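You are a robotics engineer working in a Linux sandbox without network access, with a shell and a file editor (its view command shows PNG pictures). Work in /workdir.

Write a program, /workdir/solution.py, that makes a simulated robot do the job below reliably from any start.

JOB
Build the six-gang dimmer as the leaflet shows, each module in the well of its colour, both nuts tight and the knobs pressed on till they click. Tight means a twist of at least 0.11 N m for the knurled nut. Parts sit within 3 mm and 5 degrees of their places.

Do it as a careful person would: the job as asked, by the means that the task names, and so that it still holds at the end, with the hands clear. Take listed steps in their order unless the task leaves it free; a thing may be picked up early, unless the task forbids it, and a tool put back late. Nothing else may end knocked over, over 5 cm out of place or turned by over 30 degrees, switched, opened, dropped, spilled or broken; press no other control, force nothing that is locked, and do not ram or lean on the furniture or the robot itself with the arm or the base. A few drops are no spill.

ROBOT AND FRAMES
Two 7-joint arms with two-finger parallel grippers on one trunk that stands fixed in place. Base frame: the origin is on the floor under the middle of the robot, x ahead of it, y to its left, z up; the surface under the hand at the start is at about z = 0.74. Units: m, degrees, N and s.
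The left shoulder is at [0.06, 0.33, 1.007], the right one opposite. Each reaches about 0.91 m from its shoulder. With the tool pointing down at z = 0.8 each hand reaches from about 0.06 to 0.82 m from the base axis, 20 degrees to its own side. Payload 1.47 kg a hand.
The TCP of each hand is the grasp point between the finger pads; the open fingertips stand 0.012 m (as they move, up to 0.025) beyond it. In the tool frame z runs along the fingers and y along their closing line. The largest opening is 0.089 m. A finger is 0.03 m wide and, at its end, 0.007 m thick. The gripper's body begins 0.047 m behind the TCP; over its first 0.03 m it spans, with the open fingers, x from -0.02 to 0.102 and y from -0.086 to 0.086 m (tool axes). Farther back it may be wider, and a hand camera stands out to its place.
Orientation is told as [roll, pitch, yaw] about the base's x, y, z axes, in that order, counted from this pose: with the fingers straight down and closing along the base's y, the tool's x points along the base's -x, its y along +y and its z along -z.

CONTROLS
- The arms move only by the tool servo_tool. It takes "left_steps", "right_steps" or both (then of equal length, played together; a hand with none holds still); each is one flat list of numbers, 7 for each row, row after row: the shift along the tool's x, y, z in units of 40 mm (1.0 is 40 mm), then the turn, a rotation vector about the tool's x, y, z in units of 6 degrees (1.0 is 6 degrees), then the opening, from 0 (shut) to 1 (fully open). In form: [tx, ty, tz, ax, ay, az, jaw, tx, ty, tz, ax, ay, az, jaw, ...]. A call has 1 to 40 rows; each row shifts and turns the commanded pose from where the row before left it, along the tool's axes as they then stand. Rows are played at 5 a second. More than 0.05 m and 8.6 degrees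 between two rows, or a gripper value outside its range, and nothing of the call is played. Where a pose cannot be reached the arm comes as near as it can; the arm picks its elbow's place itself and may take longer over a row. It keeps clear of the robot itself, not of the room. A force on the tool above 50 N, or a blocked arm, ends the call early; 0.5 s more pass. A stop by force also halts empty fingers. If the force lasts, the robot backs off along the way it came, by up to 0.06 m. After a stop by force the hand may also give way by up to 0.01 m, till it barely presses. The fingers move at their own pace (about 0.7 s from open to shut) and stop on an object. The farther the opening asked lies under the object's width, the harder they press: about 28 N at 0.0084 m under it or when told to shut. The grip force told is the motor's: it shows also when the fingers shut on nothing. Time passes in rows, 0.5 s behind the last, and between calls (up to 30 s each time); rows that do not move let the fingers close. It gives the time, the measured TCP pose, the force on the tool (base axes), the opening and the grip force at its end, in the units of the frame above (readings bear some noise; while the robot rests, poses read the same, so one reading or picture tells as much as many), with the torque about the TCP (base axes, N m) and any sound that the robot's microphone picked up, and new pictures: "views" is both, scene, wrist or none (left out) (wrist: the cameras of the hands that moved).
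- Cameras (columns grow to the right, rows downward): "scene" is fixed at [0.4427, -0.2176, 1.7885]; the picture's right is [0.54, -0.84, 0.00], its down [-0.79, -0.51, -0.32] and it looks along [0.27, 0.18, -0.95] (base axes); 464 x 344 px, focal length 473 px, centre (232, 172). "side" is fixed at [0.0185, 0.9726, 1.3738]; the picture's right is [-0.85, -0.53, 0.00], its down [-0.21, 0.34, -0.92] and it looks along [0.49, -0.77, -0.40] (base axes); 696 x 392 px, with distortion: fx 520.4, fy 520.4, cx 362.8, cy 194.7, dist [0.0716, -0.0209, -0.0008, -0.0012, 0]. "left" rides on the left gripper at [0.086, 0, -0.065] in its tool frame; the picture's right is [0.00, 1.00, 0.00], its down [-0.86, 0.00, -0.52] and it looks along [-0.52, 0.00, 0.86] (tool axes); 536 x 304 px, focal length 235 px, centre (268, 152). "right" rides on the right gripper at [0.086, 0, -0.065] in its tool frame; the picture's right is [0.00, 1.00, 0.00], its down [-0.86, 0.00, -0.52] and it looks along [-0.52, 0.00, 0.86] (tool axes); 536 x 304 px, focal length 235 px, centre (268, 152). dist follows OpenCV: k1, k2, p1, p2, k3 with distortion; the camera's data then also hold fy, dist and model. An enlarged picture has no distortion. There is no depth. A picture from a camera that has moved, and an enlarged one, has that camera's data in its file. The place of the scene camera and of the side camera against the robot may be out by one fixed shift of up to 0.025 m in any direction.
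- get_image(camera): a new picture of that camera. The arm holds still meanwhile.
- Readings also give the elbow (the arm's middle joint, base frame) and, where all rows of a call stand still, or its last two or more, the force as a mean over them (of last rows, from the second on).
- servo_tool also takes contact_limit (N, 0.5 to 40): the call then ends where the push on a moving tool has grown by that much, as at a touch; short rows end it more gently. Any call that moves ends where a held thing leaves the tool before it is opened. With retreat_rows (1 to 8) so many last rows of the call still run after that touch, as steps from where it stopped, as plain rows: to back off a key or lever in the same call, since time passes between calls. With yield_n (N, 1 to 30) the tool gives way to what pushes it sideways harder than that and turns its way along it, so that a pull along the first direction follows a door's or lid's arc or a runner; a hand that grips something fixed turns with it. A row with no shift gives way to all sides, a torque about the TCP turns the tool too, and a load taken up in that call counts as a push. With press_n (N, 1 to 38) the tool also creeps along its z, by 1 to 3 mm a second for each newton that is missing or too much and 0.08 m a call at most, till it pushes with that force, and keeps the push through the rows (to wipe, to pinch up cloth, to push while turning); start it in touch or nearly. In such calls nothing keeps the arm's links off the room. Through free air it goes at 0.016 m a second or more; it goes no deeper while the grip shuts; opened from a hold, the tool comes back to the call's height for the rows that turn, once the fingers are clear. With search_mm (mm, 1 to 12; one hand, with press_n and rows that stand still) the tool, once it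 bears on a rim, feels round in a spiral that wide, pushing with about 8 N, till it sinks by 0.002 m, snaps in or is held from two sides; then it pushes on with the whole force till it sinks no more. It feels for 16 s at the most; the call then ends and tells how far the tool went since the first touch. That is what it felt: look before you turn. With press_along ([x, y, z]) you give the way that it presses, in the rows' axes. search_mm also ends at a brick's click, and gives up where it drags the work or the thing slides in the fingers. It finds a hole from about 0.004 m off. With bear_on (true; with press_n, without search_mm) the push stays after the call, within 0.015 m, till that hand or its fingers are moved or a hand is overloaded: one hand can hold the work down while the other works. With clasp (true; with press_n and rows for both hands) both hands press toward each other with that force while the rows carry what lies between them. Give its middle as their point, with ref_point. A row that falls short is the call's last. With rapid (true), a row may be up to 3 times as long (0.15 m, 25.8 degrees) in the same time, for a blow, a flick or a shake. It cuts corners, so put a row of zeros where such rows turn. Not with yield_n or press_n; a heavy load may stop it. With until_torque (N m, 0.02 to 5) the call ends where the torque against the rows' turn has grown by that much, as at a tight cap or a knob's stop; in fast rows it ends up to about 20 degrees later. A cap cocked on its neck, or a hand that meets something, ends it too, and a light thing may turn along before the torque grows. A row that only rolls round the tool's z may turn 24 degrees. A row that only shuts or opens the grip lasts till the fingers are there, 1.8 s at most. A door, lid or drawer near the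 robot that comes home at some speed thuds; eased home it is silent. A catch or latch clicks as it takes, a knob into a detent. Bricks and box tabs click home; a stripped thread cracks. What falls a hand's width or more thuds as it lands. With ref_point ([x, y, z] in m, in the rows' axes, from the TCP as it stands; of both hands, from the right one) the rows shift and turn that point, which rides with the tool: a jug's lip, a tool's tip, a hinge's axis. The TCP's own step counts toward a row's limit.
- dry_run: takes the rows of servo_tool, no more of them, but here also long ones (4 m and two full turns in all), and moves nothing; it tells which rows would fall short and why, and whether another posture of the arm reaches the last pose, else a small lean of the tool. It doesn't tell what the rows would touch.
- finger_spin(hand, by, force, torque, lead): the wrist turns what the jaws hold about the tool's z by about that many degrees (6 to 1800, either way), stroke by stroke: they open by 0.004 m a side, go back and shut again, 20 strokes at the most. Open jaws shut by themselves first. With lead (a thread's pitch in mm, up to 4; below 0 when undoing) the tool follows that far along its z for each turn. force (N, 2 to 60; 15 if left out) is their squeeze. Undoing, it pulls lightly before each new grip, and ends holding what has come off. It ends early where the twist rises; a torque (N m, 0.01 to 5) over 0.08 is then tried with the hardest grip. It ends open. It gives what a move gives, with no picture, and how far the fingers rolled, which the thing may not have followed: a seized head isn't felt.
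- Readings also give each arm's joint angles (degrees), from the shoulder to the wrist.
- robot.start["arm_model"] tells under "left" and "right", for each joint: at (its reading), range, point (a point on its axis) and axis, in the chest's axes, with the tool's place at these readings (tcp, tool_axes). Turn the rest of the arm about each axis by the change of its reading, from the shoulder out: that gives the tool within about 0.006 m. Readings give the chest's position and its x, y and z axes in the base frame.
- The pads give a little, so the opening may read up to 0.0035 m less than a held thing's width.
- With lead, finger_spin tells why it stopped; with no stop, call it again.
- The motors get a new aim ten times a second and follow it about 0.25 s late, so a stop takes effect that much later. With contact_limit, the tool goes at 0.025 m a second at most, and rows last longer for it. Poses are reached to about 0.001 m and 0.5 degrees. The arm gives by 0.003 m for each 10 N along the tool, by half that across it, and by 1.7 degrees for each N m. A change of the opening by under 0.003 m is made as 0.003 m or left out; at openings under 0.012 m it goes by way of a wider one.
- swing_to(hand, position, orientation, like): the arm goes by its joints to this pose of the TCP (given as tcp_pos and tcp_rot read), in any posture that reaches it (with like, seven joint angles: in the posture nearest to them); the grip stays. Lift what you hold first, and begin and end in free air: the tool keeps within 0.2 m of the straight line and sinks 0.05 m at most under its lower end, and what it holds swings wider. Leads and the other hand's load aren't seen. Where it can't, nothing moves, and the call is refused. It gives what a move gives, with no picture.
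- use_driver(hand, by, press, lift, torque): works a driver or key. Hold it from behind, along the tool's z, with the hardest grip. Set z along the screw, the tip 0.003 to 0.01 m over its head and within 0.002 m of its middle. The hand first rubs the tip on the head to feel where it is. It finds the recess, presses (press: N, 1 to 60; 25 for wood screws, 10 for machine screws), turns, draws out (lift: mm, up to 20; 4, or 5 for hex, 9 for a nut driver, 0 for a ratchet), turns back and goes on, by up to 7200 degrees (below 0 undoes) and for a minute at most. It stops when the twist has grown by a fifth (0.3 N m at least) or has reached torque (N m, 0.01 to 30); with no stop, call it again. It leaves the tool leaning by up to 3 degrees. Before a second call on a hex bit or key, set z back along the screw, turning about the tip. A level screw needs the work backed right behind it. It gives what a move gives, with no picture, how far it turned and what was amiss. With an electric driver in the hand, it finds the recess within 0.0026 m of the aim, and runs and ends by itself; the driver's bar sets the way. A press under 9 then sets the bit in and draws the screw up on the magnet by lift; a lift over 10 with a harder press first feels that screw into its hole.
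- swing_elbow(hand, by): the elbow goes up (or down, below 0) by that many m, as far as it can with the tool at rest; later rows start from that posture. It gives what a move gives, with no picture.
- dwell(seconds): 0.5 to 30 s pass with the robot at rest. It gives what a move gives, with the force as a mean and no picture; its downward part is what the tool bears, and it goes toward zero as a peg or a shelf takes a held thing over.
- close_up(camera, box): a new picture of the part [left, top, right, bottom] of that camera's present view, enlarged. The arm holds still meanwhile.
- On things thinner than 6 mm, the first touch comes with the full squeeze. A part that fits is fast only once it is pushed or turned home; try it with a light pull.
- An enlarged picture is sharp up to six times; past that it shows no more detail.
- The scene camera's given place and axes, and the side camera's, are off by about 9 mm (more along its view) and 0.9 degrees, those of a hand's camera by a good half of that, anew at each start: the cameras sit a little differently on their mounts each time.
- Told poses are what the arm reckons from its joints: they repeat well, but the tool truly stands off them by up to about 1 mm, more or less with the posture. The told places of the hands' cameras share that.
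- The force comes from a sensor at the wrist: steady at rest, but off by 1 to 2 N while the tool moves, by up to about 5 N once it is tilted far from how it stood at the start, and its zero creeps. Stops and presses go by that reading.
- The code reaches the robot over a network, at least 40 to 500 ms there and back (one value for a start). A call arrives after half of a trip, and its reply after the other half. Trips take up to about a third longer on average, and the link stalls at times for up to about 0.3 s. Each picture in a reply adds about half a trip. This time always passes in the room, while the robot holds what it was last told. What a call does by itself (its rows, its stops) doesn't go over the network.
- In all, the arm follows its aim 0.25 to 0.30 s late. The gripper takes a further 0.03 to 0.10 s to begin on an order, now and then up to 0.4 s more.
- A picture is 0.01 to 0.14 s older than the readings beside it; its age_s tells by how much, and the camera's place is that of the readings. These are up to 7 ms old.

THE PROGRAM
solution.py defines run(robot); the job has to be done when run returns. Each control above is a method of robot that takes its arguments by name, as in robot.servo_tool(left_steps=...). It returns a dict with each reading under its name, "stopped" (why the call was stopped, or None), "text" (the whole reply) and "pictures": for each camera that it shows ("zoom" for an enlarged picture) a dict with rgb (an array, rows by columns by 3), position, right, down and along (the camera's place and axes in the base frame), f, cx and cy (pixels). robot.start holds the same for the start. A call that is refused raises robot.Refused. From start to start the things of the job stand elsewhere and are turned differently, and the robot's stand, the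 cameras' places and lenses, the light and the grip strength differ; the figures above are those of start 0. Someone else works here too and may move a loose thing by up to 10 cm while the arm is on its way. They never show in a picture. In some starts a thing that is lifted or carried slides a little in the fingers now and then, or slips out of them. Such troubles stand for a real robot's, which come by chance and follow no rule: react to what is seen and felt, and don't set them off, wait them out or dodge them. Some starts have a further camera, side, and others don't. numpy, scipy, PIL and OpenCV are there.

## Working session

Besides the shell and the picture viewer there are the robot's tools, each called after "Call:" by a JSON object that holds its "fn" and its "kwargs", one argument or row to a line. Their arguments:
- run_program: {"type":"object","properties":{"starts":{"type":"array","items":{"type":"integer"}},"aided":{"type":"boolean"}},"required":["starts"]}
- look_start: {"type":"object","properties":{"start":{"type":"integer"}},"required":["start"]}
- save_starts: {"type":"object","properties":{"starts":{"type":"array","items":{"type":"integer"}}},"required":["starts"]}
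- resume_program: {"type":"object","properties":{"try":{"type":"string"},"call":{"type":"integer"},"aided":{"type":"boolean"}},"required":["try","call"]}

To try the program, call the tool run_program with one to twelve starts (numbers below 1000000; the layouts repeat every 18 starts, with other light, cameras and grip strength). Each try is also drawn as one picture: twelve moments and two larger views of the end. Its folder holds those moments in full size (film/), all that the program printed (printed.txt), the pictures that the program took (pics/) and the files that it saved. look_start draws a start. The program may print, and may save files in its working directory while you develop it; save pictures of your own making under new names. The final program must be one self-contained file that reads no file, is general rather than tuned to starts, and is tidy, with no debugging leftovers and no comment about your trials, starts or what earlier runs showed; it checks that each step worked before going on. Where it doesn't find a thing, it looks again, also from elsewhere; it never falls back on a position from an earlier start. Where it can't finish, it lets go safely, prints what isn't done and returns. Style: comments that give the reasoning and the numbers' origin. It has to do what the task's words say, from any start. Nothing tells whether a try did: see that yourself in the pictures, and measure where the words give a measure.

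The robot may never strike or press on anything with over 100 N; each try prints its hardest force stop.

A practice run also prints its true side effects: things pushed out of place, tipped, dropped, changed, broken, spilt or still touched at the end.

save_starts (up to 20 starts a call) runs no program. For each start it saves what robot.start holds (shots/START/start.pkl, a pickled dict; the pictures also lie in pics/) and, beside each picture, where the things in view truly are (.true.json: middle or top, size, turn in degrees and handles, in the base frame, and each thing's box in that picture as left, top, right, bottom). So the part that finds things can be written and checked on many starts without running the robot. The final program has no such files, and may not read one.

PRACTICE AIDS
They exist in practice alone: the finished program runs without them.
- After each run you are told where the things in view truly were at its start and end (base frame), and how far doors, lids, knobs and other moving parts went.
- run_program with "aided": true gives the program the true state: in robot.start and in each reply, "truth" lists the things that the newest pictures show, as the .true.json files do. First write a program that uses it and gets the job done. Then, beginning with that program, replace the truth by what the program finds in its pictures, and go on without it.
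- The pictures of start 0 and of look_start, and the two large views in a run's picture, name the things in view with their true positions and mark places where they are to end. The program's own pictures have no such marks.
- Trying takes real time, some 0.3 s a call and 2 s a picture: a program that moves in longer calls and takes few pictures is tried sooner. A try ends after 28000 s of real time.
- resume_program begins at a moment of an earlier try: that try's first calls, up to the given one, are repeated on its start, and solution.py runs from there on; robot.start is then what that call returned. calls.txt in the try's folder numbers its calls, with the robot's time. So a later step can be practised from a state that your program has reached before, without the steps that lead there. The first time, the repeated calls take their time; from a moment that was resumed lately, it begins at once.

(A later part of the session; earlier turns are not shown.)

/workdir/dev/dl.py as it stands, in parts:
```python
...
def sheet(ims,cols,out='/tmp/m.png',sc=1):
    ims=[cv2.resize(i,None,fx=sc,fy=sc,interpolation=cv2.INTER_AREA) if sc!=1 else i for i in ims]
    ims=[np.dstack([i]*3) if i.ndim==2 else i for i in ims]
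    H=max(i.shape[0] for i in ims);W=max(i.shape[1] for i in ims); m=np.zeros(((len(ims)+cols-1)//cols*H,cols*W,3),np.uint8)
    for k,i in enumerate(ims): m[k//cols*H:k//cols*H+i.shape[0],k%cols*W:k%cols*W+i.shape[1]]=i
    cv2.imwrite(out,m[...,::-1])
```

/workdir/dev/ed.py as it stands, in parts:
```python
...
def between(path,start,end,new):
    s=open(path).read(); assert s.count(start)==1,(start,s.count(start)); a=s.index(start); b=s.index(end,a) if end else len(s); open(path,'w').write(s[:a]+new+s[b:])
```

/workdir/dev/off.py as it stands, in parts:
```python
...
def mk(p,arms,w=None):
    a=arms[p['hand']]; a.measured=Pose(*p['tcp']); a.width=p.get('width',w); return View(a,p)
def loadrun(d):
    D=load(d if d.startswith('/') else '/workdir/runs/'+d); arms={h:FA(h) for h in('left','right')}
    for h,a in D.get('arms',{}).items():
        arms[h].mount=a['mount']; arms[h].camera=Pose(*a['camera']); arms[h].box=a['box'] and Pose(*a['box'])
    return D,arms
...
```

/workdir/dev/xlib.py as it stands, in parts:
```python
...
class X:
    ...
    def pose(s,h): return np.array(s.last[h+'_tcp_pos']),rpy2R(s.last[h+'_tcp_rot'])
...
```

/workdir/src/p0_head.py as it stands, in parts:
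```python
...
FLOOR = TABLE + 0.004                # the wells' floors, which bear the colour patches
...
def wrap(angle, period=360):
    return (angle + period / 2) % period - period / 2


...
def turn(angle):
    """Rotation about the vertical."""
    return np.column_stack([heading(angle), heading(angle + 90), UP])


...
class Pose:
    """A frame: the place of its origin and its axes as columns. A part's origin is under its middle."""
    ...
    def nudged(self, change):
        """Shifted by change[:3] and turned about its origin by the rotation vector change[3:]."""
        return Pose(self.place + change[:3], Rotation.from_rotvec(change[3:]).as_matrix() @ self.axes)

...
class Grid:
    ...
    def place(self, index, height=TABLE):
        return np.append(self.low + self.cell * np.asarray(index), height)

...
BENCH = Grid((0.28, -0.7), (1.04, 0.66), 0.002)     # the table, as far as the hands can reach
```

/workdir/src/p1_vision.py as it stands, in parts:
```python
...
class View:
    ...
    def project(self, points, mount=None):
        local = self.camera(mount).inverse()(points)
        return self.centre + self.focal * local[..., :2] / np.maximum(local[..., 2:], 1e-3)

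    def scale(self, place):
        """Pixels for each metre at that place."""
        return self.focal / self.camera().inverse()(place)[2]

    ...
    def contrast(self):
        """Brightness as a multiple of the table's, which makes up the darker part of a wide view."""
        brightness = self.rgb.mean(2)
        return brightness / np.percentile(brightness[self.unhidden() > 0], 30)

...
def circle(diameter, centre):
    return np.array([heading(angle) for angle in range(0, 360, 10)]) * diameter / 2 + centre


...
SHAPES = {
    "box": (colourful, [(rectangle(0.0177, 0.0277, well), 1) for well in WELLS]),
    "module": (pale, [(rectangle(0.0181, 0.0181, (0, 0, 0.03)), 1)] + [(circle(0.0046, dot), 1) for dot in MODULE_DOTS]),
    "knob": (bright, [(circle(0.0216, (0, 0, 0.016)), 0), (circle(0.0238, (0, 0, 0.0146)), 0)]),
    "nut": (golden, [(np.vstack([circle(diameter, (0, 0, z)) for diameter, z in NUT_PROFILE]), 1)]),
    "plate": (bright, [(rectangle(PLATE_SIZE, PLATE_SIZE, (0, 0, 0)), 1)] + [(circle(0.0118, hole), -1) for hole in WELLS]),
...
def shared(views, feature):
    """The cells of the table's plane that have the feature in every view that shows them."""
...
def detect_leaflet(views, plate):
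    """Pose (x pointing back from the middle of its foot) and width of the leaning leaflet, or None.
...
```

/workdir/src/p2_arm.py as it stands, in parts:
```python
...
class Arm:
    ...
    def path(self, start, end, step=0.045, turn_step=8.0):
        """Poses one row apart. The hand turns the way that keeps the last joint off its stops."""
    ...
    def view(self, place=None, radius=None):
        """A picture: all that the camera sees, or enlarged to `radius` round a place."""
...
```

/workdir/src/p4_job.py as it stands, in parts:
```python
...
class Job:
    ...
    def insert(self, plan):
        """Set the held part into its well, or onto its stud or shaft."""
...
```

```bash
cd /workdir; cat src/p4_job.py
```

```text
from p3_plan import *

# ----------------------------------------------------------------------------------- the job

# Heights from the wells' floors: where a part's foot comes to rest when set on, and where it
# would stop if it missed (a well's wall, a stud's tip, a shaft's tip).
SET_ON = {"module": -0.0005, "nut": 0.038, "knob": 0.035}
ENTRY = {"module": 0.009, "nut": 0.0417, "knob": 0.045}


class Job:
    def __init__(self, robot):
        self.link = Link(robot)
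        self.arms = [Arm(self.link, name) for name in ("left", "right")]
        self.bench = Bench()
        self.slots = []
        self.surveys = 0
        self.plate_fitted = False
        self.in_doubt = False         # a part has gone astray, or is not where it should be
        self.checked = set()          # the kinds whose slots were all seen to be filled

    # --- getting about

    def rise(self, arm):
        """Straight up, till the fingers and what they hold pass over everything."""
        lowest = arm.aim([(x, 0, fingertip(arm.width)) for x in (-0.015, 0.015)])[:, 2].min()
        if arm.held:
            lowest = min(lowest, (arm.aim @ arm.held).place[2])
        if lowest < CARRY_HEIGHT - 0.004:
            arm.move(arm.aim.raised(CARRY_HEIGHT - lowest), step=0.015)

    def travel(self, arm, target):
        """To a pose above the kit, round the leaflet if need be, with the other arm out of the way."""
        for other in self.arms:
            if other is not arm and not other.parked:
                self.park(other)
        if arm.folded and not arm.held:
            self.park(arm)
        self.rise(arm)
        arm.parked = False
        for back in (0, 0.05, 0.1, 0.15, 0.2):
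            corners = [Pose(pose.place - (back, 0, 0), pose.axes) for pose in (arm.aim, target)]
            if back == 0.2 or all(self.bench.leaflet_distance(pose(HAND_BODY)) > 0.002 for pose in arm.path(*corners)[1:-1]):
                arm.move(target, via=corners if back else ())
                return

    def park(self, arm):
        home = Pose((0.42, 0.45 * arm.side, 1.0), tool_axes(0))
        if not arm.parked and arm.aim.place[2] < 1.0:
            self.rise(arm)
            arm.move(arm.within_reach(Pose(arm.aim.place - (max(0, arm.aim.place[0] - 0.6), 0, 0), arm.aim.axes).raised(0.08)))
        arm.swing(home)
        arm.parked = True

    def look(self, arm, place, facing, lean, where):
        """Bring the hand to where it has `place` at that point of its own frame."""
        axes = tool_axes(facing, lean)
        self.travel(arm, arm.within_reach(Pose(place - axes @ where, axes)))

    # --- finding things

    def survey(self):
        """Wide views of all the table from straight above; each survey takes other viewpoints."""
        shift_x, shift_y = ((0, 0), (0.11, 0.1), (0.04, -0.09))[self.surveys % 3]
        self.surveys += 1
        views = []
        for arm in self.arms:
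            arm.opening = 0.02
            for x, y in ((0.41, 0.15), (0.73, 0.12), (0.73, 0.4), (0.41, 0.42)):
                place = (min(x + shift_x, 0.76), arm.side * (y + shift_y), 1.0)
                self.travel(arm, arm.within_reach(Pose(place, tool_axes(0, CAMERA_PITCH))))
                views.append(arm.view())
        return views

    def calibrate(self, arm, box):
        """Find the camera's mount error and the box together, from views all round the hand's axis."""
        arm.opening, sightings = 0.06, []
        for roll, lean, depth in ((0, CAMERA_PITCH, 0.13), (100, 0, 0.14), (100, 0, 0.24), (20, 0, 0.14),
                                  (-110, 0, 0.24), (-60, 0, 0.22), (-60, 0, 0.13)):
            self.look(arm, box.place, arm.outward(box.place) + arm.side * roll, lean, (0, 0, depth))
            view = arm.view(box.place, 0.085)
            score, rough = detect_box(view)
            if score > 0.05:
                rough = Pose(rough.place, turn(box.yaw + wrap(rough.yaw - box.yaw, 180)))
                pose, quality = fit("box", view, rough, (0.01, 0.01, 0.01, 0.02, 0.02, 0.1), 0.008)
                if quality > 0.75:
                    sightings.append((view, pose))
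        if len(sightings) < 5:
            raise Setback("the box is not seen well enough")
        mount, box, unexplained = solve_mount(sightings, box)
        if unexplained > 0.0008:
            raise Setback("the views of the box disagree")
        arm.mount, arm.box = mount, box
        return [view for view, _ in sightings]

    def learn_bench(self):
        """Find the box and the colours of its wells, the plate, the leaflet and the parts."""
        views = self.survey()
        score, plate = max(map(detect_plate, views), key=lambda found: found[0])
        if score < 0.4:
            raise Setback("the plate is not in view")
        self.bench.leaflet = detect_leaflet(views, plate)
        boxes = [found for found in map(detect_box, views) if apart(found[1].place, plate.place) > 0.1]
        score, box = max(boxes, key=lambda found: found[0], default=(0, None))
        if score < 0.08:
            raise Setback("the box is not in view")
        box_views = [view for arm in self.arms[::-1] for view in self.calibrate(arm, box)]
        colours = [max(COLOURS, key=lambda name: sum(
            sample(view.colour(name), view.project(view.arm.box(well))[None, None]).item() for view in box_views))
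            for well in WELLS]
        # Now that the cameras are calibrated the same pictures give true places.
        plate = max(map(detect_plate, views), key=lambda found: found[0])[1]
        self.bench.fixtures = {"box": self.arms[0].box, "plate": plate, "rest": plate}
        self.bench.leaflet, self.bench.table = detect_leaflet(views, plate), detect_table(views)
        for view in views:
            self.bench.note(view)
        self.slots = [Slot("module", well + UP * SET_ON["module"], colour) for well, colour in zip(WELLS, colours)]
        self.slots += [Slot(kind, place + UP * SET_ON[kind]) for kind, places in (("nut", STUDS), ("knob", WELLS)) for place in places]

    def recount(self):
        """Find all loose parts anew."""
        views, self.bench.parts = self.survey(), []
        for view in views:
            self.bench.note(view)

    def sits(self, arm, slot):
        """Whether an enlarged picture shows the slot's part upright at its place."""
        seat = slot.seat(arm, 0)
        if slot.kind == "module":
            view = arm.view(seat((0, 0, 0.03)), 0.03)
            pose, quality = fit("module", view, seat, (0.003, 0.003, 0.004, 0.03, 0.03, 0.05), 0.004)
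            rim = view.project(pose(rectangle(0.0225, 0.015, (0, 0, 0.03))))
            # One that is caught on the walls stands 9 mm too high, or tilted.
            return quality > 0.5 and np.linalg.norm(pose.place - seat.place) < 0.004 and pose.tilt < 4 \
                and slot.colour == max(COLOURS, key=lambda name: sample(view.colour(name), rim[None]).sum())
        view = arm.view(seat((0, 0, 0.01)), 0.03)
        starts = [seat] if slot.kind == "knob" else [seat, seat.raised(PLATE_SEAT - SET_ON["nut"])]
        fits = [fit(slot.kind, view, start, (0.003, 0.003, 0, 0, 0, 0), 0.004) for start in starts]
        return any(quality > 0.5 and apart(pose.place, seat.place) < 0.003 for pose, quality in fits)

    def check_slots(self, kind):
        """See which of that kind's slots hold their part; an empty one is looked at from three sides."""
        arm = min(self.arms, key=lambda arm: apart(arm.shoulder, arm.box.place) + 0.1 * arm.parked)
        empty = [slot for slot in self.slots if slot.kind == kind]
        for slot in empty:
            slot.filled = False
        arm.opening = 0.06
        for roll in (0, 90, -90):
            self.look(arm, arm.box((0, 0, 0.03)), arm.outward(arm.box.place) + roll, 0, (0.02, 0, 0.13))
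            for slot in empty:
                slot.filled = self.sits(arm, slot)
            empty = [slot for slot in empty if not slot.filled]
            if not empty:
                self.checked.add(kind)
                break
        for slot in self.slots:
            slot.done = slot.filled and (slot.done or slot.kind == "module")

    def take_stock(self, kind):
        """Find out anew where every part is."""
        self.check_slots(kind)
        self.recount()
        self.in_doubt = False

    def inspect(self, plan):
        """Look at the part from near by, and at its neighbours: someone may have moved any of them."""
        arm, part = plan.arm, plan.part
        arm.opening = plan.grip.opening
        self.look(arm, part.place, plan.facing, min(plan.grip.lean, 35), (0.02, 0, 0.12))
        self.bench.note(arm.view())
        view = arm.view(part.place + UP * 0.015, 0.036)
        module = part.kind == "module"
        start = match_module(view, part.colour, part.place)[1] if module else part.pose
        pose, quality = fit(part.kind, view, start, (0.005, 0.005, 0, 0, 0, 0.1 * module), 0.005)
        if quality < 0.5:
            self.bench.parts.remove(part)
            raise Setback(f"there is no {part.kind} at {np.round(part.place[:2], 2)}")
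        part.pose, part.slant = pose, 0.0

    # --- handling

    def take(self, plan):
        arm, grip = plan.arm, plan.grip
        arm.opening = grip.opening
        self.travel(arm, plan.tool.raised(CARRY_HEIGHT - TABLE))
        if arm.touch(plan.tool, limit=5, step=0.004):
            raise Setback(f"the fingers met something beside the {plan.part.kind}")
        arm.set_jaws(grip.width - 0.01)       # 8.4 mm under its width give the full squeeze
        if not grip.width - 0.004 < arm.width < grip.width + 0.002:
            raise Setback(f"the fingers did not find the {plan.part.kind}")
        x, _, z = arm.measured.inverse()(plan.part.place)      # the fingers have centred it along y
        arm.held = Pose((x, 0, z), grip.tool.axes.T)
        self.see_held(arm, plan.part.kind, (0.003, 0.0003, 0.0002, 0, 0, 0), 0.028)

    def release(self, arm, room=0.007):
        arm.held = None
        arm.set_jaws(arm.width + room)
        self.rise(arm)

    def set_down(self, plan, taker):
        """Put the held part on a free spot of the table."""
        arm, part = plan.arm, plan.part
        spot, facing = self.bench.free_spot(plan, taker)
        tool = Pose(spot, turn(facing)) @ arm.held.inverse()
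        self.travel(arm, tool.raised(CARRY_HEIGHT - TABLE))
        arm.touch(tool.raised(0.008), step=0.004) or arm.touch(tool.raised(-0.002), limit=3)
        part.pose = Pose(spot, turn(part.pose.yaw + facing - plan.facing))
        self.bench.parts.append(part)
        self.release(arm, 0.012)

    def see_held(self, arm, kind, spread, radius):
        """How the part sits in the fingers, in the tool's frame."""
        view = arm.view((arm.measured @ arm.held)((0, 0, 0.012)), radius)
        tool = arm.measured
        pose, quality = fit(kind, view, tool @ arm.held, spread, 0.005)
        return tool.inverse() @ pose

    def insert(self, plan):
        """Set the held part into its well, or onto its stud or shaft."""
        arm, kind = plan.arm, plan.slot.kind
        seat, lead_in = plan.slot.seat(arm, plan.landing), ENTRY[kind] - SET_ON[kind]
        tool = seat @ arm.held.inverse()
        self.travel(arm, tool.raised(CARRY_HEIGHT - seat.place[2]))
        self.see_held(arm, kind, (0.003, 0.0003, 0.0002, 0, 0, 0), 0.028)
        if kind == "nut":
            # The arm's own reckoning cannot tell 3.7 mm of lead-in for sure: feel the plate beside the stud first.
            beside = Pose(tool.place + 0.016 * heading(bearing(arm.box.place - seat.place)), tool.axes)
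            arm.move(beside.raised(lead_in + 0.008), step=0.015)
            tool = tool.raised(arm.land(beside.raised(PLATE_SEAT - SET_ON[kind] - 0.005)) - 0.005)
            arm.move(arm.aim.raised(0.014), step=0.007)
            arm.move(tool.raised(lead_in + 0.004))
        else:
            arm.touch(tool.raised(lead_in + 0.004), step=0.004)
        if arm.land(tool.raised(-0.004)) - 0.004 > lead_in / 2:
            arm.press(8, search_mm=4)
        if arm.measured.place[2] > tool.place[2] + lead_in / 2:
            raise Setback(f"the {kind} does not go in")

    def feel_top(self, arm, place, facing, lean):
        """Set the shut fingertips on the top expected at `place`; gives how much higher it is."""
        tool = Grip(0, 0, lean, shift=0.015 * (lean / 45 - 1) * (lean > 0)).at(place, facing)
        self.travel(arm, tool.raised(CARRY_HEIGHT - place[2] + 0.004))
        arm.set_jaws(0)
        if not arm.touch(tool.raised(-0.005), limit=3, step=0.0015):
            raise Setback("nothing is felt where the part was set on")
        return arm.measured.place[2] - tool.place[2]

    def seat_module(self, plan):
        self.release(plan.arm, 0.006)
        if not self.sits(plan.arm, plan.slot):
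            raise Setback(f"no {plan.slot.colour} module is seen in its well")

    def tighten_nut(self, plan):
        """Run the nut down its 5.5 mm of thread (some seven turns) and tighten it."""
        arm = plan.arm
        face = plan.slot.seat(arm, plan.landing).raised(PLATE_SEAT - SET_ON["nut"])
        low = face @ Grip(0.018, 0.0025).tool
        if not arm.held:
            arm.opening = plan.grip.opening
            self.travel(arm, low.raised(CARRY_HEIGHT - face.place[2]))
            arm.touch(low)
        arm.held, total, tight = None, 0, False
        while not tight and total < 3600:
            # The job asks for 0.11 N m; a weak grip that slips under 0.13 may still bring up a little more than that.
            rolled, tight = arm.spin(900 if total else 360, 0.13 if total < 2900 else 0.115)
            total += max(rolled, 90)
            # The hand lags behind the sinking nut, so go on with the fingertips just over the plate.
            arm.touch(low, step=0.001)
        if not tight:
            raise Setback("the nut does not get tight")
        arm.spin(60, 0.17)      # for a margin; the pads slip at about this twist
        if abs(self.feel_top(arm, face((0, 0, 0.0135)), face.yaw, 0)) > 0.0025:
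            raise Setback("the nut is not down on the plate")

    def click_knob(self, plan):
        """The click takes about 18 N, at which the knob slides in the grip: so push on its top."""
        arm = plan.arm
        top = plan.slot.seat(arm, plan.landing).raised(0.016)
        heard = len(self.link.sounds)
        if arm.held:
            self.release(arm)
        self.feel_top(arm, top.place, top.yaw, plan.grip.lean)
        for force in (26, 36):
            arm.press(force, rows=8)
            if len(self.link.sounds) > heard:
                return
        raise Setback("the knob does not click")

    def handle(self, parts, slots):
        """Bring the handiest of the parts into one of the slots, or else nearer to them."""
        plan = self.bench.plan(self.arms, parts, slots)
        if plan is None:
            self.in_doubt = True
            raise Setback("no part that is needed can be taken")
        arm, part = plan.arm, plan.part
        part.failures += 1
        self.inspect(plan)
        plan = self.bench.plan([arm], [part], slots)
        if plan is None:
            raise Setback(f"there is no room to grip the {part.kind}")
        self.take(plan)
        self.bench.parts.remove(part)
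        self.in_doubt = True      # till the part is known to be in its new place
        if not plan.slot:
            own = [slot for slot in slots if slot.takes(part)]
            takers = [each for each in self.arms if any(landings(each, grip, own) for grip in GRIPS[part.kind])]
            self.set_down(plan, arm if arm in takers or not takers or plan.grip.lean > 20 else takers[0])
            part.failures, self.in_doubt = part.failures - 1, False
            return
        try:
            self.insert(plan)
        except Setback:
            if arm.holding:
                self.set_down(plan, arm)
            raise
        self.finish(plan)

    def finish(self, plan):
        """Make fast the part that is set on."""
        self.in_doubt = True
        {"module": self.seat_module, "nut": self.tighten_nut, "knob": self.click_knob}[plan.slot.kind](plan)
        plan.slot.filled = plan.slot.done = True
        self.in_doubt = False

    def fit_next(self, kind):
        """One step on with that kind of part."""
        slots = [slot for slot in self.slots if slot.kind == kind and not slot.done]
        loose = [slot for slot in slots if slot.filled]
        if self.in_doubt:
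            self.take_stock(kind)
        elif not slots:
            self.check_slots(kind)
            self.in_doubt = kind not in self.checked
        elif loose:
            plans = [Plan(effort + grip.cost, arm, None, grip, None, slot, landing) for arm in self.arms
                     for grip in GRIPS[kind] for effort, slot, landing in landings(arm, grip, loose)]
            self.finish(min(plans, key=lambda plan: plan.cost))
        else:
            self.handle([part for part in self.bench.parts if any(slot.takes(part) for slot in slots)], slots)

    def finished(self, kind):
        return kind in self.checked and all(slot.done for slot in self.slots if slot.kind == kind)

    def under_plate(self):
        """Parts so near the box that the fitted plate would overhang the fingers' way to them."""
        return [part for part in self.bench.parts if part.kind != "module"
                and abs(self.bench.fixtures["box"].inverse()(part.place)[:2]).max() < PLATE_SIZE / 2 + 0.018]

    def see_plate(self, arm, facing):
        """The plate's full pose, from a new look at where it was last."""
        last = self.bench.fixtures["plate"]
        arm.opening = 0.053
        self.look(arm, last.place, facing, 45, (-0.043, 0, 0.15))
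        score, rough = detect_plate(arm.view(), last.place[2])
        if score < 0.4:
            raise Setback("the plate is not in view")
        view = arm.view(rough.place, 0.11)
        rough = Pose(rough.place, turn(facing + wrap(rough.yaw - facing, 180)))
        pose, quality = fit("plate", view, rough, (0.005, 0.005, 0.005, 0.01, 0.01, 0.1))
        self.bench.fixtures["plate"] = pose if quality > 0.5 else rough
        if quality < 0.5:
            raise Setback("the plate is not seen well enough")
        return pose

    def fit_plate(self):
        plate, grip = self.bench.fixtures["plate"], PLATE_GRIP
        ways = [(arm.effort(grip.at(plate.place, plate.yaw + facing)) + arm.effort(grip.at(arm.box((0, 0, 0.05)), arm.box.yaw + landing)),
                 arm, plate.yaw + facing, landing) for arm in self.arms for facing in grip.facings for landing in grip.facings]
        _, arm, facing, landing = min(ways, key=lambda way: way[0])
        plate = self.see_plate(arm, facing)
        tool = plate @ grip.tool
        self.travel(arm, tool.raised(0.035))
        if not arm.touch(tool.raised(0.008), step=0.004):
            arm.settle(tool.raised(0.008))
        # The corners bottom in the holes 6.2 mm deep; they need a little play there to close in.
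        if not arm.touch(tool.raised(-0.004), limit=2.5, step=0.001) or arm.measured.place[2] > tool.place[2] + 0.002:
            raise Setback("the fingers did not find the plate's holes")
        arm.move(arm.aim.raised(0.0012))
        arm.set_jaws(0.04)
        if not 0.044 < arm.width < 0.051:
            raise Setback("the fingers did not grip the plate")
        arm.held = arm.measured.inverse() @ plate
        arm.move(arm.aim.raised(0.045), step=0.01)
        seat = arm.box @ Pose(UP * PLATE_SEAT, turn(landing))
        self.travel(arm, seat.raised(0.045) @ arm.held.inverse())
        arm.held = self.see_held(arm, "plate", (0.002, 0.002, 0.002, 0.03, 0.03, 0.03), 0.07)
        # The corners meet the middle shafts' tips 17.5 mm over the seat; from there the plate drops onto the studs.
        tool = seat.raised(0.0185) @ arm.held.inverse()
        if not arm.touch(tool, step=0.003):
            arm.settle(tool)
        self.bench.fixtures["plate"] = seat
        self.release(arm, 0.005)
        plate = self.see_plate(arm, seat.yaw)
        if apart(plate.place, seat.place) > 0.004 or plate.place[2] > seat.place[2] + 0.0045 or plate.tilt > 2:
            raise Setback("the plate is not seated")
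        self.plate_fitted = True

    # --- the whole

    def next_step(self):
        """What the leaflet has next, or None when all is done."""
        if not self.slots:
            return self.learn_bench
        if not self.finished("module"):
            return lambda: self.fit_next("module")
        if not self.plate_fitted:
            return (lambda: self.handle(self.under_plate(), [])) if self.under_plate() else self.fit_plate
        for kind in ("nut", "knob"):
            if not self.finished(kind):
                return lambda: self.fit_next(kind)
        return None

    def let_go(self):
        """Empty the hands where they are, and lift them clear."""
        for arm in self.arms:
            if not arm.parked:
                self.release(arm)

    def build(self):
        for arm in self.arms:
            self.park(arm)
        setbacks = 0
        while (step := self.next_step()) and setbacks < 6:
            try:
                step()
            except Setback as setback:
                print(f"{self.link.readings['time_s']:.0f} s: {setback}")
                setbacks += 1
                self.let_go()
        for arm in self.arms:
            self.park(arm)
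        left = [" ".join(filter(None, (slot.colour, slot.kind))) for slot in self.slots if not slot.done]
        left += [] if self.plate_fitted else ["faceplate"]
        print("Not fitted: " + ", ".join(left) if left else "The dimmer is built.")


def run(robot):
    Job(robot).build()
```

```bash
cd /workdir; cat dev/hooks.py dev/build.py dev/off.py dev/show.py dev/lg.sh dev/ed.py
```

```text
# ---- development hooks
import pickle, traceback, functools, time
LOG, PICS, STACK, STATE = [], [], [], {}
def _r(v, n=1, k=1000): return np.round(np.asarray(v, float) * k, n).tolist()
def log(*a):
    LOG.append('%6.1f %s %s' % (STATE['link'].readings['time_s'] if 'link' in STATE else 0, '/'.join(STACK[-2:]), ' '.join(str(x) for x in a)))
def _trace(cls, name):
    f = getattr(cls, name)
    @functools.wraps(f)
    def g(*a, **k):
        STACK.append(name)
        try: return f(*a, **k)
        except Setback as e:
            if not getattr(e, 'seen', 0): log('SETBACK', e); e.seen = 1
            raise
        finally: STACK.pop()
    setattr(cls, name, g)
for _n, _f in list(vars(Job).items()):
    if callable(_f) and _n not in ('__init__', 'build', 'next_step', 'finished', 'under_plate', 'fit_next', 'finish'): _trace(Job, _n)
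_call = Link.call
def call(self, control, **k):
    STATE['link'] = self
    r = _call(self, control, **k)
    if r.get('truth'): STATE['truth'] = r['truth']
    if 'time_s' in r and control != 'get_image':
        h = k.get('hand') or ('left' if 'left_steps' in k else 'right')
        extra = [l[:230] for l in r['text'].split('\n') if not l.startswith(('time_s', 'left_', 'right_', 'chest', 'truth')) and 'joints allow' not in l]
        o = {a: b for a, b in k.items() if not a.endswith('steps') and a not in ('hand', 'like', 'position', 'orientation', 'press_along')}
        log('#%d' % STATE.get('n', 0), h[0], control[:5], len(k.get(h + '_steps', ())) // 7, o or '', _r(r[h + '_tcp_pos']), r[h + '_tcp_rot'], 'F', r[h + '_force'], 'w', _r(r[h + '_grip_width']), [round(q) for q in r[h + '_joint angles']], extra or '')
    STATE['n'] = STATE.get('n', 0) + 1
    return r
Link.call = call
_vinit = View.__init__
def vinit(self, arm, picture):
    _vinit(self, arm, picture); self.index = len(PICS)
    d = {k: v for k, v in picture.items() if k != 'rgb'}
    d.update(png=cv2.imencode('.png', np.asarray(picture['rgb'])[..., ::-1])[1], tag='/'.join(STACK), hand=arm.name, tcp=(arm.measured.place, arm.measured.axes), width=arm.width,
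             truth=STATE.get('truth'), held=arm.held and (arm.held.place, arm.held.axes), time=arm.link.readings['time_s'], fits=[])
    PICS.append(d)
    if hasattr(arm, 'camera'): d['slip'] = (arm.measured @ arm.camera).change_to(self.told)
View.__init__ = vinit
_fit = fit
def fit(kind, view, start, spread, reach=0.003):
    p, q = _fit(kind, view, start, spread, reach); d = start.inverse() @ p
    PICS[view.index]['fits'].append(dict(kind=kind, start=(start.place, start.axes), pose=(p.place, p.axes), q=q))
    log('FIT', view.index, kind, 'q %.2f' % q, _r(p.place), 'yaw %.1f' % p.yaw, 'd', _r(d.place), _r(np.degrees(rotation_vector(d.axes)), 1, 1)); return p, q
_solve = solve_mount
def solve_mount(s, box):
    m, b, e = _solve(s, box); log('MOUNT', _r(m[:3]), _r(np.degrees(m[3:]), 2, 1), 'box', _r(b.place), '%.2f' % b.yaw, 'rms', _r(e, 2), len(s)); return m, b, e
_plan = Bench.plan
def plan(self, arms, parts, slots):
    p = _plan(self, arms, parts, slots)
    if len(arms) > 1: log('PARTS', [(q.kind[0] + (q.colour or ' ')[0].strip(), *_r(q.place[:2], 0)) for q in self.parts])
    if p: log('PLAN', p.arm.name, p.part.kind, p.part.colour, _r(p.part.place[:2]), 'lean', p.grip.lean, 'w', p.grip.width, 'facing %.0f cost %.1f' % (p.facing, p.cost), 'clear', _r(self.clearance(p.tool(p.grip.points), [p.part])), p.slot and _r(p.slot.foot[:2]), p.landing)
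    return p
Bench.plan = plan
_park = Job.park
def park(self, arm):
    if self.link.readings['time_s'] > 1700 and not STATE.get('over'): STATE['over'] = 1; raise TimeoutError
    return _park(self, arm)
Job.park = park
def main(job): job.build()
def run(robot):
    job = None
    try:
        job = Job(robot); main(job)
    except Exception: print(traceback.format_exc()[-1500:])
    finally:
        open('log.txt', 'w').write('\n'.join(LOG) + '\n')
        arms = {a.name: dict(mount=a.mount, camera=(a.camera.place, a.camera.axes), box=a.box and (a.box.place, a.box.axes)) for a in job.arms} if job else {}
        pickle.dump(dict(pics=PICS, arms=arms, truth=robot.start.get('truth')), open('data.pkl', 'wb'))
        print('t=%.0f cpu=%.0f pics=%d' % (STATE['link'].readings['time_s'], time.process_time(), len(PICS)))
"""build.py [dev [extra.py]] : joins src/p*.py into solution.py"""
import sys,glob,re
parts=[re.sub(r'^from p\d\w* import \*\n','',open(f).read(),flags=re.M).strip('\n') for f in sorted(glob.glob('/workdir/src/p*.py'))]
s='\n\n\n'.join(parts)+'\n'
if len(sys.argv)>1:
    s+='\n\n'+open('/workdir/dev/hooks.py').read()
    for f in sys.argv[2:]: s+='\n\n'+open(f).read()
open('/workdir/solution.py','w').write(s); compile(s,'solution.py','exec'); print(len(s.split('\n')),'lines')
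import sys; sys.path.insert(0,'/workdir/src'); sys.path.insert(0,'/workdir/dev')
from p4_job import *; from dl import *
np.set_printoptions(precision=2,suppress=True,linewidth=200)
KIND={'dimmer module':'module','knurled nut':'nut','dimmer knob':'knob','faceplate':'plate'}
class FA(Arm):
    measured=None; width=0.02
    def __init__(s,name):
        s.name=name; s.side=1 if name=='left' else -1; s.shoulder=np.array([0.06,0.33*s.side,1.007]); s.mount=np.zeros(6); s.box=None; s.parked=False; s.held=None
def mk(p,arms,w=None):
    a=arms[p['hand']]; a.measured=Pose(*p['tcp']); a.width=p.get('width',w); return View(a,p)
def loadrun(d):
    D=load(d if d.startswith('/') else '/workdir/runs/'+d); arms={h:FA(h) for h in('left','right')}
    for h,a in D.get('arms',{}).items():
        arms[h].mount=a['mount']; arms[h].camera=Pose(*a['camera']); arms[h].box=a['box'] and Pose(*a['box'])
    return D,arms
def draw(v,kind,pose,img=None,col=(0,255,255)):
    im=(v.rgb if img is None else img).clip(0,255).astype(np.uint8).copy(); P,N,_=outline(v,SHAPES[kind][1],pose)
    for u in v.project(pose(P)): cv2.circle(im,(int(u[0]*16),int(u[1]*16)),14,col,-1,cv2.LINE_AA,4)
    return im
"""show.py run cols scale idx... : pictures with their fits (start red, result cyan)"""
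from off import *
D,arms=loadrun(sys.argv[1]); ims=[]
for i in map(int,sys.argv[4:]):
    p=D['pics'][i]; m=arms[p['hand']].mount
    if 'calibrate' in p['tag']: arms[p['hand']].mount=np.zeros(6)
    v=mk(p,arms); im=p['rgb'].astype(np.float32)
    for f in p['fits']: im=draw(v,f['kind'],Pose(*f['pose']),draw(v,f['kind'],Pose(*f['start']),im,(255,0,255)))
    im=np.uint8(im); cv2.putText(im,'%d %s %s'%(i,p['tag'][-22:],[round(float(f['q']),2) for f in p['fits']]),(3,14),0,0.5,(255,255,0),1,cv2.LINE_AA); ims.append(im); arms[p['hand']].mount=m
sheet(ims,int(sys.argv[2]),sc=float(sys.argv[3]))
#!/bin/bash
# lg.sh run t0 t1 [width]
awk -v a=$2 -v b=$3 '$1>=a && $1<=b' /workdir/runs/$1/log.txt | sed -E "s/\[(-?[0-9]+, ){6}-?[0-9]+\] //; s/'contact_limit'/cl/; s/, /,/g; s/servo/s/; s/stopped in row ([0-9]+) \((left|right) hand\): the force on the tool changed by as much as.*/TOUCH \1/; s/ +/ /g" | grep -v PARTS | cut -c1-${4:-200}
H='/workdir/src/p0_head.py'; V='/workdir/src/p1_vision.py'; A='/workdir/src/p2_arm.py'; P='/workdir/src/p3_plan.py'; J='/workdir/src/p4_job.py'
def sub(path,old,new):
    s=open(path).read(); assert s.count(old)==1,(path,old[:80],s.count(old)); open(path,'w').write(s.replace(old,new))
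def between(path,start,end,new):
    s=open(path).read(); assert s.count(start)==1,(start,s.count(start)); a=s.index(start); b=s.index(end,a) if end else len(s); open(path,'w').write(s[:a]+new+s[b:])
```

View /workdir/start0/pics/000_scene.png

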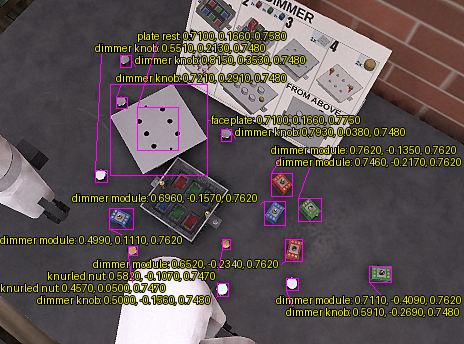

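```bash
cd /workdir; ls runs/025_start17 runs/025_start17/film; cat runs/025_start17/printed.txt; du -sh runs; df -h /workdir
```

```text
runs/025_start17:
calls.txt
data.pkl
film
film.png
log.txt
pics
printed.txt
solution.py

runs/025_start17/film:
00_0s.png
01_41s.png
02_69s.png
03_111s.png
04_157s.png
05_227s.png
06_285s.png
07_394s.png
08_671s.png
09_925s.png
10_1028s.png
11_1200s.png
200 s: the part slipped out of the fingers
852 s: the part slipped out of the fingers
1061 s: the part slipped out of the fingers
1148 s: there is no knob at [0.71 0.08]
1149 s: no part that is needed can be taken
1194 s: there is no knob at [0.71 0.08]
Not fitted: knob
t=1200 cpu=36 pics=192
1.5G	runs
Filesystem      Size  Used Avail Use% Mounted on
/dev/vda        252G  3.0G   79G   4% /
```

```bash
cd /workdir; grep -h MOUNT runs/02[45]*/log.txt | cut -c1-170; grep -E "FIT.*box|MOUNT" runs/025_start11/log.txt | cut -c1-170 | head -18
```

```text
  72.6 learn_bench/calibrate MOUNT [2.7, 0.1, -10.6] [0.13, 0.56, -0.35] box [610.5, 19.3, 744.2] 90.35 rms 0.33 7
 103.5 learn_bench/calibrate MOUNT [-1.2, -3.0, 5.4] [-0.11, -0.42, 0.02] box [609.8, 19.9, 744.0] 89.87 rms 0.08 7
  70.0 learn_bench/calibrate MOUNT [0.0, -3.2, -3.5] [-0.29, 0.63, -0.15] box [660.0, -31.2, 743.7] 91.22 rms 0.13 7
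  99.8 learn_bench/calibrate MOUNT [-1.3, -1.4, -7.8] [0.19, -0.19, 0.36] box [660.3, -30.8, 744.6] 90.30 rms 0.12 7
  81.8 learn_bench/calibrate MOUNT [0.6, 5.7, -3.8] [0.18, 0.07, 0.68] box [659.5, -79.4, 744.1] 89.91 rms 0.16 7
 117.7 learn_bench/calibrate MOUNT [-4.4, -0.2, -11.7] [-0.23, 0.47, -0.38] box [659.8, -79.9, 744.0] 90.22 rms 0.1 7
  72.4 learn_bench/calibrate MOUNT [0.3, -1.7, 3.8] [-0.17, 0.01, 0.44] box [610.4, 120.0, 743.8] 89.62 rms 0.09 7
 102.2 learn_bench/calibrate MOUNT [2.0, -0.3, -4.2] [0.08, -0.37, -0.27] box [611.5, 121.5, 743.7] 89.79 rms 0.12 7
  76.0 learn_bench/calibrate MOUNT [-0.8, 2.3, -10.5] [-0.62, 0.18, 0.23] box [609.9, 19.8, 743.7] 90.35 rms 0.09 7
 107.1 learn_bench/calibrate MOUNT [-0.7, 0.6, -5.0] [-0.31, 0.99, -0.1] box [609.6, 20.2, 744.7] 90.60 rms 0.14 7
  71.1 learn_bench/calibrate MOUNT [-5.3, -0.7, -7.5] [-0.04, 0.2, 0.21] box [610.9, 18.4, 743.8] 89.99 rms 0.14 7
 101.3 learn_bench/calibrate MOUNT [0.5, -6.3, -0.8] [-0.17, -0.85, 0.58] box [611.3, 20.0, 744.4] 89.04 rms 0.19 7
  76.3 learn_bench/calibrate MOUNT [8.7, -1.4, -10.4] [-0.44, -2.76, 5.22] box [658.9, -29.2, 743.1] 84.57 rms 0.34 7
 108.2 learn_bench/calibrate MOUNT [0.5, -4.0, -4.7] [0.05, 0.1, -0.07] box [658.7, -29.9, 744.1] 90.24 rms 0.15 7
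  69.2 learn_bench/calibrate MOUNT [-3.1, 1.1, -4.5] [0.17, 0.07, -0.42] box [610.1, 121.0, 743.6] 89.91 rms 0.09 7
  98.3 learn_bench/calibrate MOUNT [5.2, 0.3, -2.7] [0.24, -0.68, 0.05] box [610.3, 120.4, 744.1] 89.32 rms 0.18 7
  75.3 learn_bench/calibrate MOUNT [-1.6, 0.5, -8.5] [0.27, 0.03, -0.28] box [611.0, 120.5, 743.3] 90.23 rms 0.12 7
 107.1 learn_bench/calibrate MOUNT [-5.7, -2.0, 1.4] [0.4, -0.72, -0.5] box [610.1, 120.4, 744.2] 90.30 rms 0.13 7
  76.7 learn_bench/calibrate MOUNT [1.8, 2.2, -5.4] [-0.11, 0.21, 0.16] box [610.4, 21.4, 743.1] 89.85 rms 0.09 7
 109.0 learn_bench/calibrate MOUNT [1.7, -0.4, -6.0] [0.0, 0.47, -0.17] box [610.3, 21.0, 744.5] 89.87 rms 0.08 7
  69.1 learn_bench/calibrate MOUNT [-2.8, -5.8, 4.0] [0.27, 0.03, -0.53] box [609.4, 121.1, 743.9] 90.19 rms 0.1 7
  97.3 learn_bench/calibrate MOUNT [7.5, -4.5, -3.6] [0.19, -0.65, -0.27] box [609.7, 120.2, 744.6] 90.25 rms 0.11 7
  71.3 learn_bench/calibrate MOUNT [3.5, -2.3, -1.4] [-0.05, -0.03, 0.18] box [609.5, 20.0, 743.1] 89.86 rms 0.14 7
 100.8 learn_bench/calibrate MOUNT [0.2, 3.4, -2.1] [0.21, -0.1, 0.04] box [610.0, 20.6, 744.5] 90.20 rms 0.09 7
  68.0 learn_bench/calibrate MOUNT [-4.9, -0.5, 4.0] [-0.2, -0.01, 0.83] box [608.8, 19.5, 743.4] 89.62 rms 0.14 7
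  97.5 learn_bench/calibrate MOUNT [4.4, -2.2, -13.4] [-0.03, -0.43, 0.1] box [609.2, 19.8, 743.9] 90.28 rms 0.1 7
  72.0 learn_bench/calibrate MOUNT [-2.3, 3.8, -6.1] [-0.63, -0.19, 0.04] box [609.1, 20.2, 743.7] 89.83 rms 0.2 7
 100.6 learn_bench/calibrate MOUNT [-1.5, -0.3, -4.5] [-0.26, 0.54, -0.02] box [609.2, 20.8, 744.3] 90.15 rms 0.1 7
  70.7 learn_bench/calibrate MOUNT [5.3, 3.9, 18.7] [-0.12, 0.05, 0.3] box [609.5, 121.9, 743.7] 89.97 rms 0.09 7
  99.5 learn_bench/calibrate MOUNT [-0.8, 4.4, -5.6] [0.08, -0.01, 0.55] box [609.5, 120.5, 744.3] 89.55 rms 0.13 7
  84.9 learn_bench/calibrate MOUNT [-3.3, 0.0, -0.0] [-0.38, 0.28, -0.19] box [610.9, 19.9, 743.1] 89.93 rms 0.09 7
 123.0 learn_bench/calibrate MOUNT [-0.8, 1.0, 2.8] [-0.65, 0.15, -0.24] box [610.7, 20.3, 743.9] 89.63 rms 0.09 7
  53.7 learn_bench/calibrate FIT 10 box q 1.00 [659.2, -29.8, 732.5] yaw 90.3 d [0.2, -1.2, -11.5] [-0.7, 0.0, -1.7]
  58.4 learn_bench/calibrate FIT 11 box q 1.00 [658.1, -23.6, 734.6] yaw 90.5 d [4.4, 1.7, -9.4] [0.0, 0.5, -1.5]
  61.0 learn_bench/calibrate FIT 12 box q 1.00 [658.3, -23.6, 734.5] yaw 90.5 d [2.4, 1.6, -9.5] [0.0, 0.5, -1.5]
  64.9 learn_bench/calibrate FIT 13 box q 1.00 [653.7, -29.0, 734.3] yaw 90.5 d [-0.9, 4.3, -9.7] [0.0, -0.2, -1.5]
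  70.3 learn_bench/calibrate FIT 14 box q 1.00 [661.4, -32.4, 733.6] yaw 90.6 d [-2.5, -3.3, -10.4] [0.2, -0.6, -1.4]
  73.8 learn_bench/calibrate FIT 15 box q 1.00 [657.6, -33.4, 734.1] yaw 90.5 d [-3.4, 0.6, -9.9] [0.1, -0.8, -1.5]
  76.3 learn_bench/calibrate FIT 16 box q 1.00 [657.9, -34.4, 734.0] yaw 90.5 d [-4.4, 0.2, -10.0] [0.2, -0.6, -1.5]
  76.3 learn_bench/calibrate MOUNT [8.7, -1.4, -10.4] [-0.44, -2.76, 5.22] box [658.9, -29.2, 743.1] 84.57 rms 0.34 7
  85.5 learn_bench/calibrate FIT 17 box q 1.00 [655.7, -26.9, 739.1] yaw 90.2 d [-0.9, 0.3, -4.9] [-0.1, -0.3, 2.2]
  90.3 learn_bench/calibrate FIT 18 box q 0.99 [656.1, -35.2, 742.7] yaw 90.1 d [-1.2, -0.1, -1.3] [0.3, -0.2, -1.9]
  92.9 learn_bench/calibrate FIT 19 box q 1.00 [655.5, -35.2, 742.4] yaw 90.1 d [-1.2, 0.5, -1.6] [0.3, -0.3, 2.1]
  97.0 learn_bench/calibrate FIT 20 box q 1.00 [653.0, -28.0, 742.4] yaw 90.1 d [-0.1, 1.0, -1.6] [0.6, -0.2, 2.1]
 102.3 learn_bench/calibrate FIT 21 box q 1.00 [663.9, -26.7, 741.9] yaw 90.1 d [1.3, 0.1, -2.1] [-0.3, -0.0, -1.9]
 105.6 learn_bench/calibrate FIT 22 box q 1.00 [659.8, -23.9, 742.3] yaw 90.1 d [0.1, 0.2, -1.7] [-0.1, -0.0, 2.1]
 108.2 learn_bench/calibrate FIT 23 box q 1.00 [659.8, -24.2, 742.5] yaw 90.1 d [-0.3, 2.2, -1.5] [0.1, -0.2, 2.1]
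 108.2 learn_bench/calibrate MOUNT [0.5, -4.0, -4.7] [0.05, 0.1, -0.07] box [658.7, -29.9, 744.1] 90.24 rms 0.15 7
```

```bash
cd /workdir; cat > dev/t8.py <<'EOF'
from off import *
import glob
def solve(sightings, box, sr, sig):
    corners = np.vstack([piece for piece, _ in SHAPES["box"][1]])
    seen = [view.project(pose(corners)) for view, pose in sightings]
    spread = np.array([0.01] * 3 + [sr] * 3 + [0.02, 0.02, 0.0005, 0, 0, 0.1])
    def residuals(values):
        mount, change = np.split(values * spread, 2)
        misses = [(view.project(box.nudged(change)(corners), mount) - pixels) / view.scale(box.place) for (view, _), pixels in zip(sightings, seen)]
        return np.append(np.ravel(misses) / sig, values)
    s = least_squares(residuals, np.zeros(12), method='lm')
    mount, change = np.split(s.x * spread, 2)
    return mount, box.nudged(change), sig*np.sqrt(np.mean(s.fun[:-12] ** 2))
R={}
for d in sorted(glob.glob('/workdir/runs/02[45]*')):
    D,arms=loadrun(d)
    for h in arms:
        arms[h].mount=np.zeros(6)
        S=[(mk(p,arms),Pose(*p['fits'][0]['pose'])) for p in D['pics'] if p['tag'].endswith('calibrate') and p['hand']==h]
        box=Pose((*np.mean([s[1].place[:2] for s in S],0),FLOOR),turn(S[0][1].yaw))
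        for k in ((0.02,0.001),(0.005,0.001),(0.005,0.0015),(0.005,0.003)):
            m,b,e=solve(S,box,*k); R.setdefault(k,[]).append([wrap(b.yaw-90,180),e*1000,wrap(b.place[0]*1000-10,50),wrap(b.place[1]*1000-20,50),b.place[2]*1000,*np.degrees(m[3:])])
for k,v in R.items():
    v=np.array(v); print(k,'mean',v.mean(0),'sd',v.std(0),'max',abs(v[:,:4]).max(0))
EOF
cd dev && python t8.py
```

```text
(0.02, 0.001) mean [ -0.01   0.14  -0.04   0.26 743.93  -0.07   0.     0.06] sd [0.51 0.06 0.7  0.74 0.33 0.27 0.42 0.52] max [1.95 0.37 1.5  1.88]
(0.005, 0.001) mean [  0.05   0.14  -0.03   0.26 743.93  -0.07   0.03   0.01] sd [0.31 0.07 0.7  0.74 0.34 0.25 0.29 0.21] max [0.82 0.41 1.51 1.9 ]
(0.005, 0.0015) mean [  0.05   0.16  -0.03   0.26 743.95  -0.06   0.02   0.01] sd [0.32 0.07 0.7  0.74 0.22 0.22 0.26 0.17] max [0.81 0.43 1.5  1.92]
(0.005, 0.003) mean [  0.05   0.2   -0.04   0.25 743.98  -0.04   0.01   0.01] sd [0.34 0.07 0.71 0.74 0.08 0.14 0.16 0.1 ] max [0.83 0.47 1.5  1.93]
```

```bash
cd /workdir; cat > /tmp/e.py <<'EOF'
import sys; sys.path.insert(0,'/workdir/dev')
from ed import *
between(V,"    # The mount is out by some 5 mm and half a degree","    mount, change = np.split(solution.x",'''    # The mount is out by some 5 mm and 0.3 degrees about each axis; the box stands level at a known height.
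    spread = np.array([0.01] * 3 + [0.005] * 3 + [0.02, 0.02, 0.0005, 0, 0, 0.1])

    def residuals(values):
        mount, change = np.split(values * spread, 2)
        misses = [(view.project(box.nudged(change)(corners), mount) - pixels) / view.scale(box.place)
                  for (view, _), pixels in zip(sightings, seen)]
        return np.append(np.ravel(misses) / 0.001, values)

    solution = least_squares(residuals, np.zeros(12), method="lm")
''')
EOF
python /tmp/e.py; cat > dev/t9.py <<'EOF'
from off import *
import glob
ims=[]
for d in sorted(glob.glob('/workdir/runs/02[45]*')):
    D,arms=loadrun(d)
    views=[mk(p,arms) for p in D['pics'] if p['tag']=='learn_bench/survey'][:8]
    plate=max(map(detect_plate,views),key=lambda f:f[0])[1]
    l=detect_leaflet(views,plate)
    cov=shared(views, lambda view: view.contrast() > 1.3)
    im=np.dstack([np.uint8(cov*200)]*3).copy()
    if l:
        for s in(-1,1):
            q=(l[0]((0,s*l[1]/2,0))[:2]-BENCH.low)/BENCH.cell; cv2.circle(im,(int(q[1]),int(q[0])),5,(255,0,0),-1)
        print(d[-11:],l[0].place,'%.1f'%l[0].yaw,'%.3f'%l[1])
    im=np.ascontiguousarray(im[::-1,::-1][:200]); cv2.putText(im,d[-11:],(5,190),0,0.8,(255,255,0),2); ims.append(im)
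sheet(ims,3,sc=0.6)
EOF
cd dev && python t9.py
```

```text
/024_start0 [0.86 0.02 0.74] 1.2 0.417
024_start12 [ 0.87 -0.09  0.74] -0.6 0.410
/024_start2 [0.87 0.03 0.74] -4.5 0.420
/024_start8 [0.86 0.08 0.74] 0.0 0.410
/025_start1 [0.87 0.02 0.74] -0.7 0.421
025_start10 [0.85 0.1  0.74] -0.7 0.418
025_start11 [0.91 0.03 0.74] 0.0 0.530
025_start13 [0.86 0.16 0.74] 0.0 0.416
025_start14 [0.81 0.02 0.74] 1.2 0.417
025_start15 [ 0.86 -0.01  0.74] 1.5 0.418
025_start17 [0.87 0.18 0.74] 0.0 0.416
/025_start4 [0.86 0.05 0.74] 0.0 0.424
/025_start5 [ 0.86 -0.01  0.74] 0.0 0.420
/025_start6 [ 0.84 -0.06  0.74] 0.0 0.482
/025_start7 [ 0.83 -0.    0.74] -0.4 0.587
/025_start9 [0.86 0.03 0.74] 1.8 0.419
```

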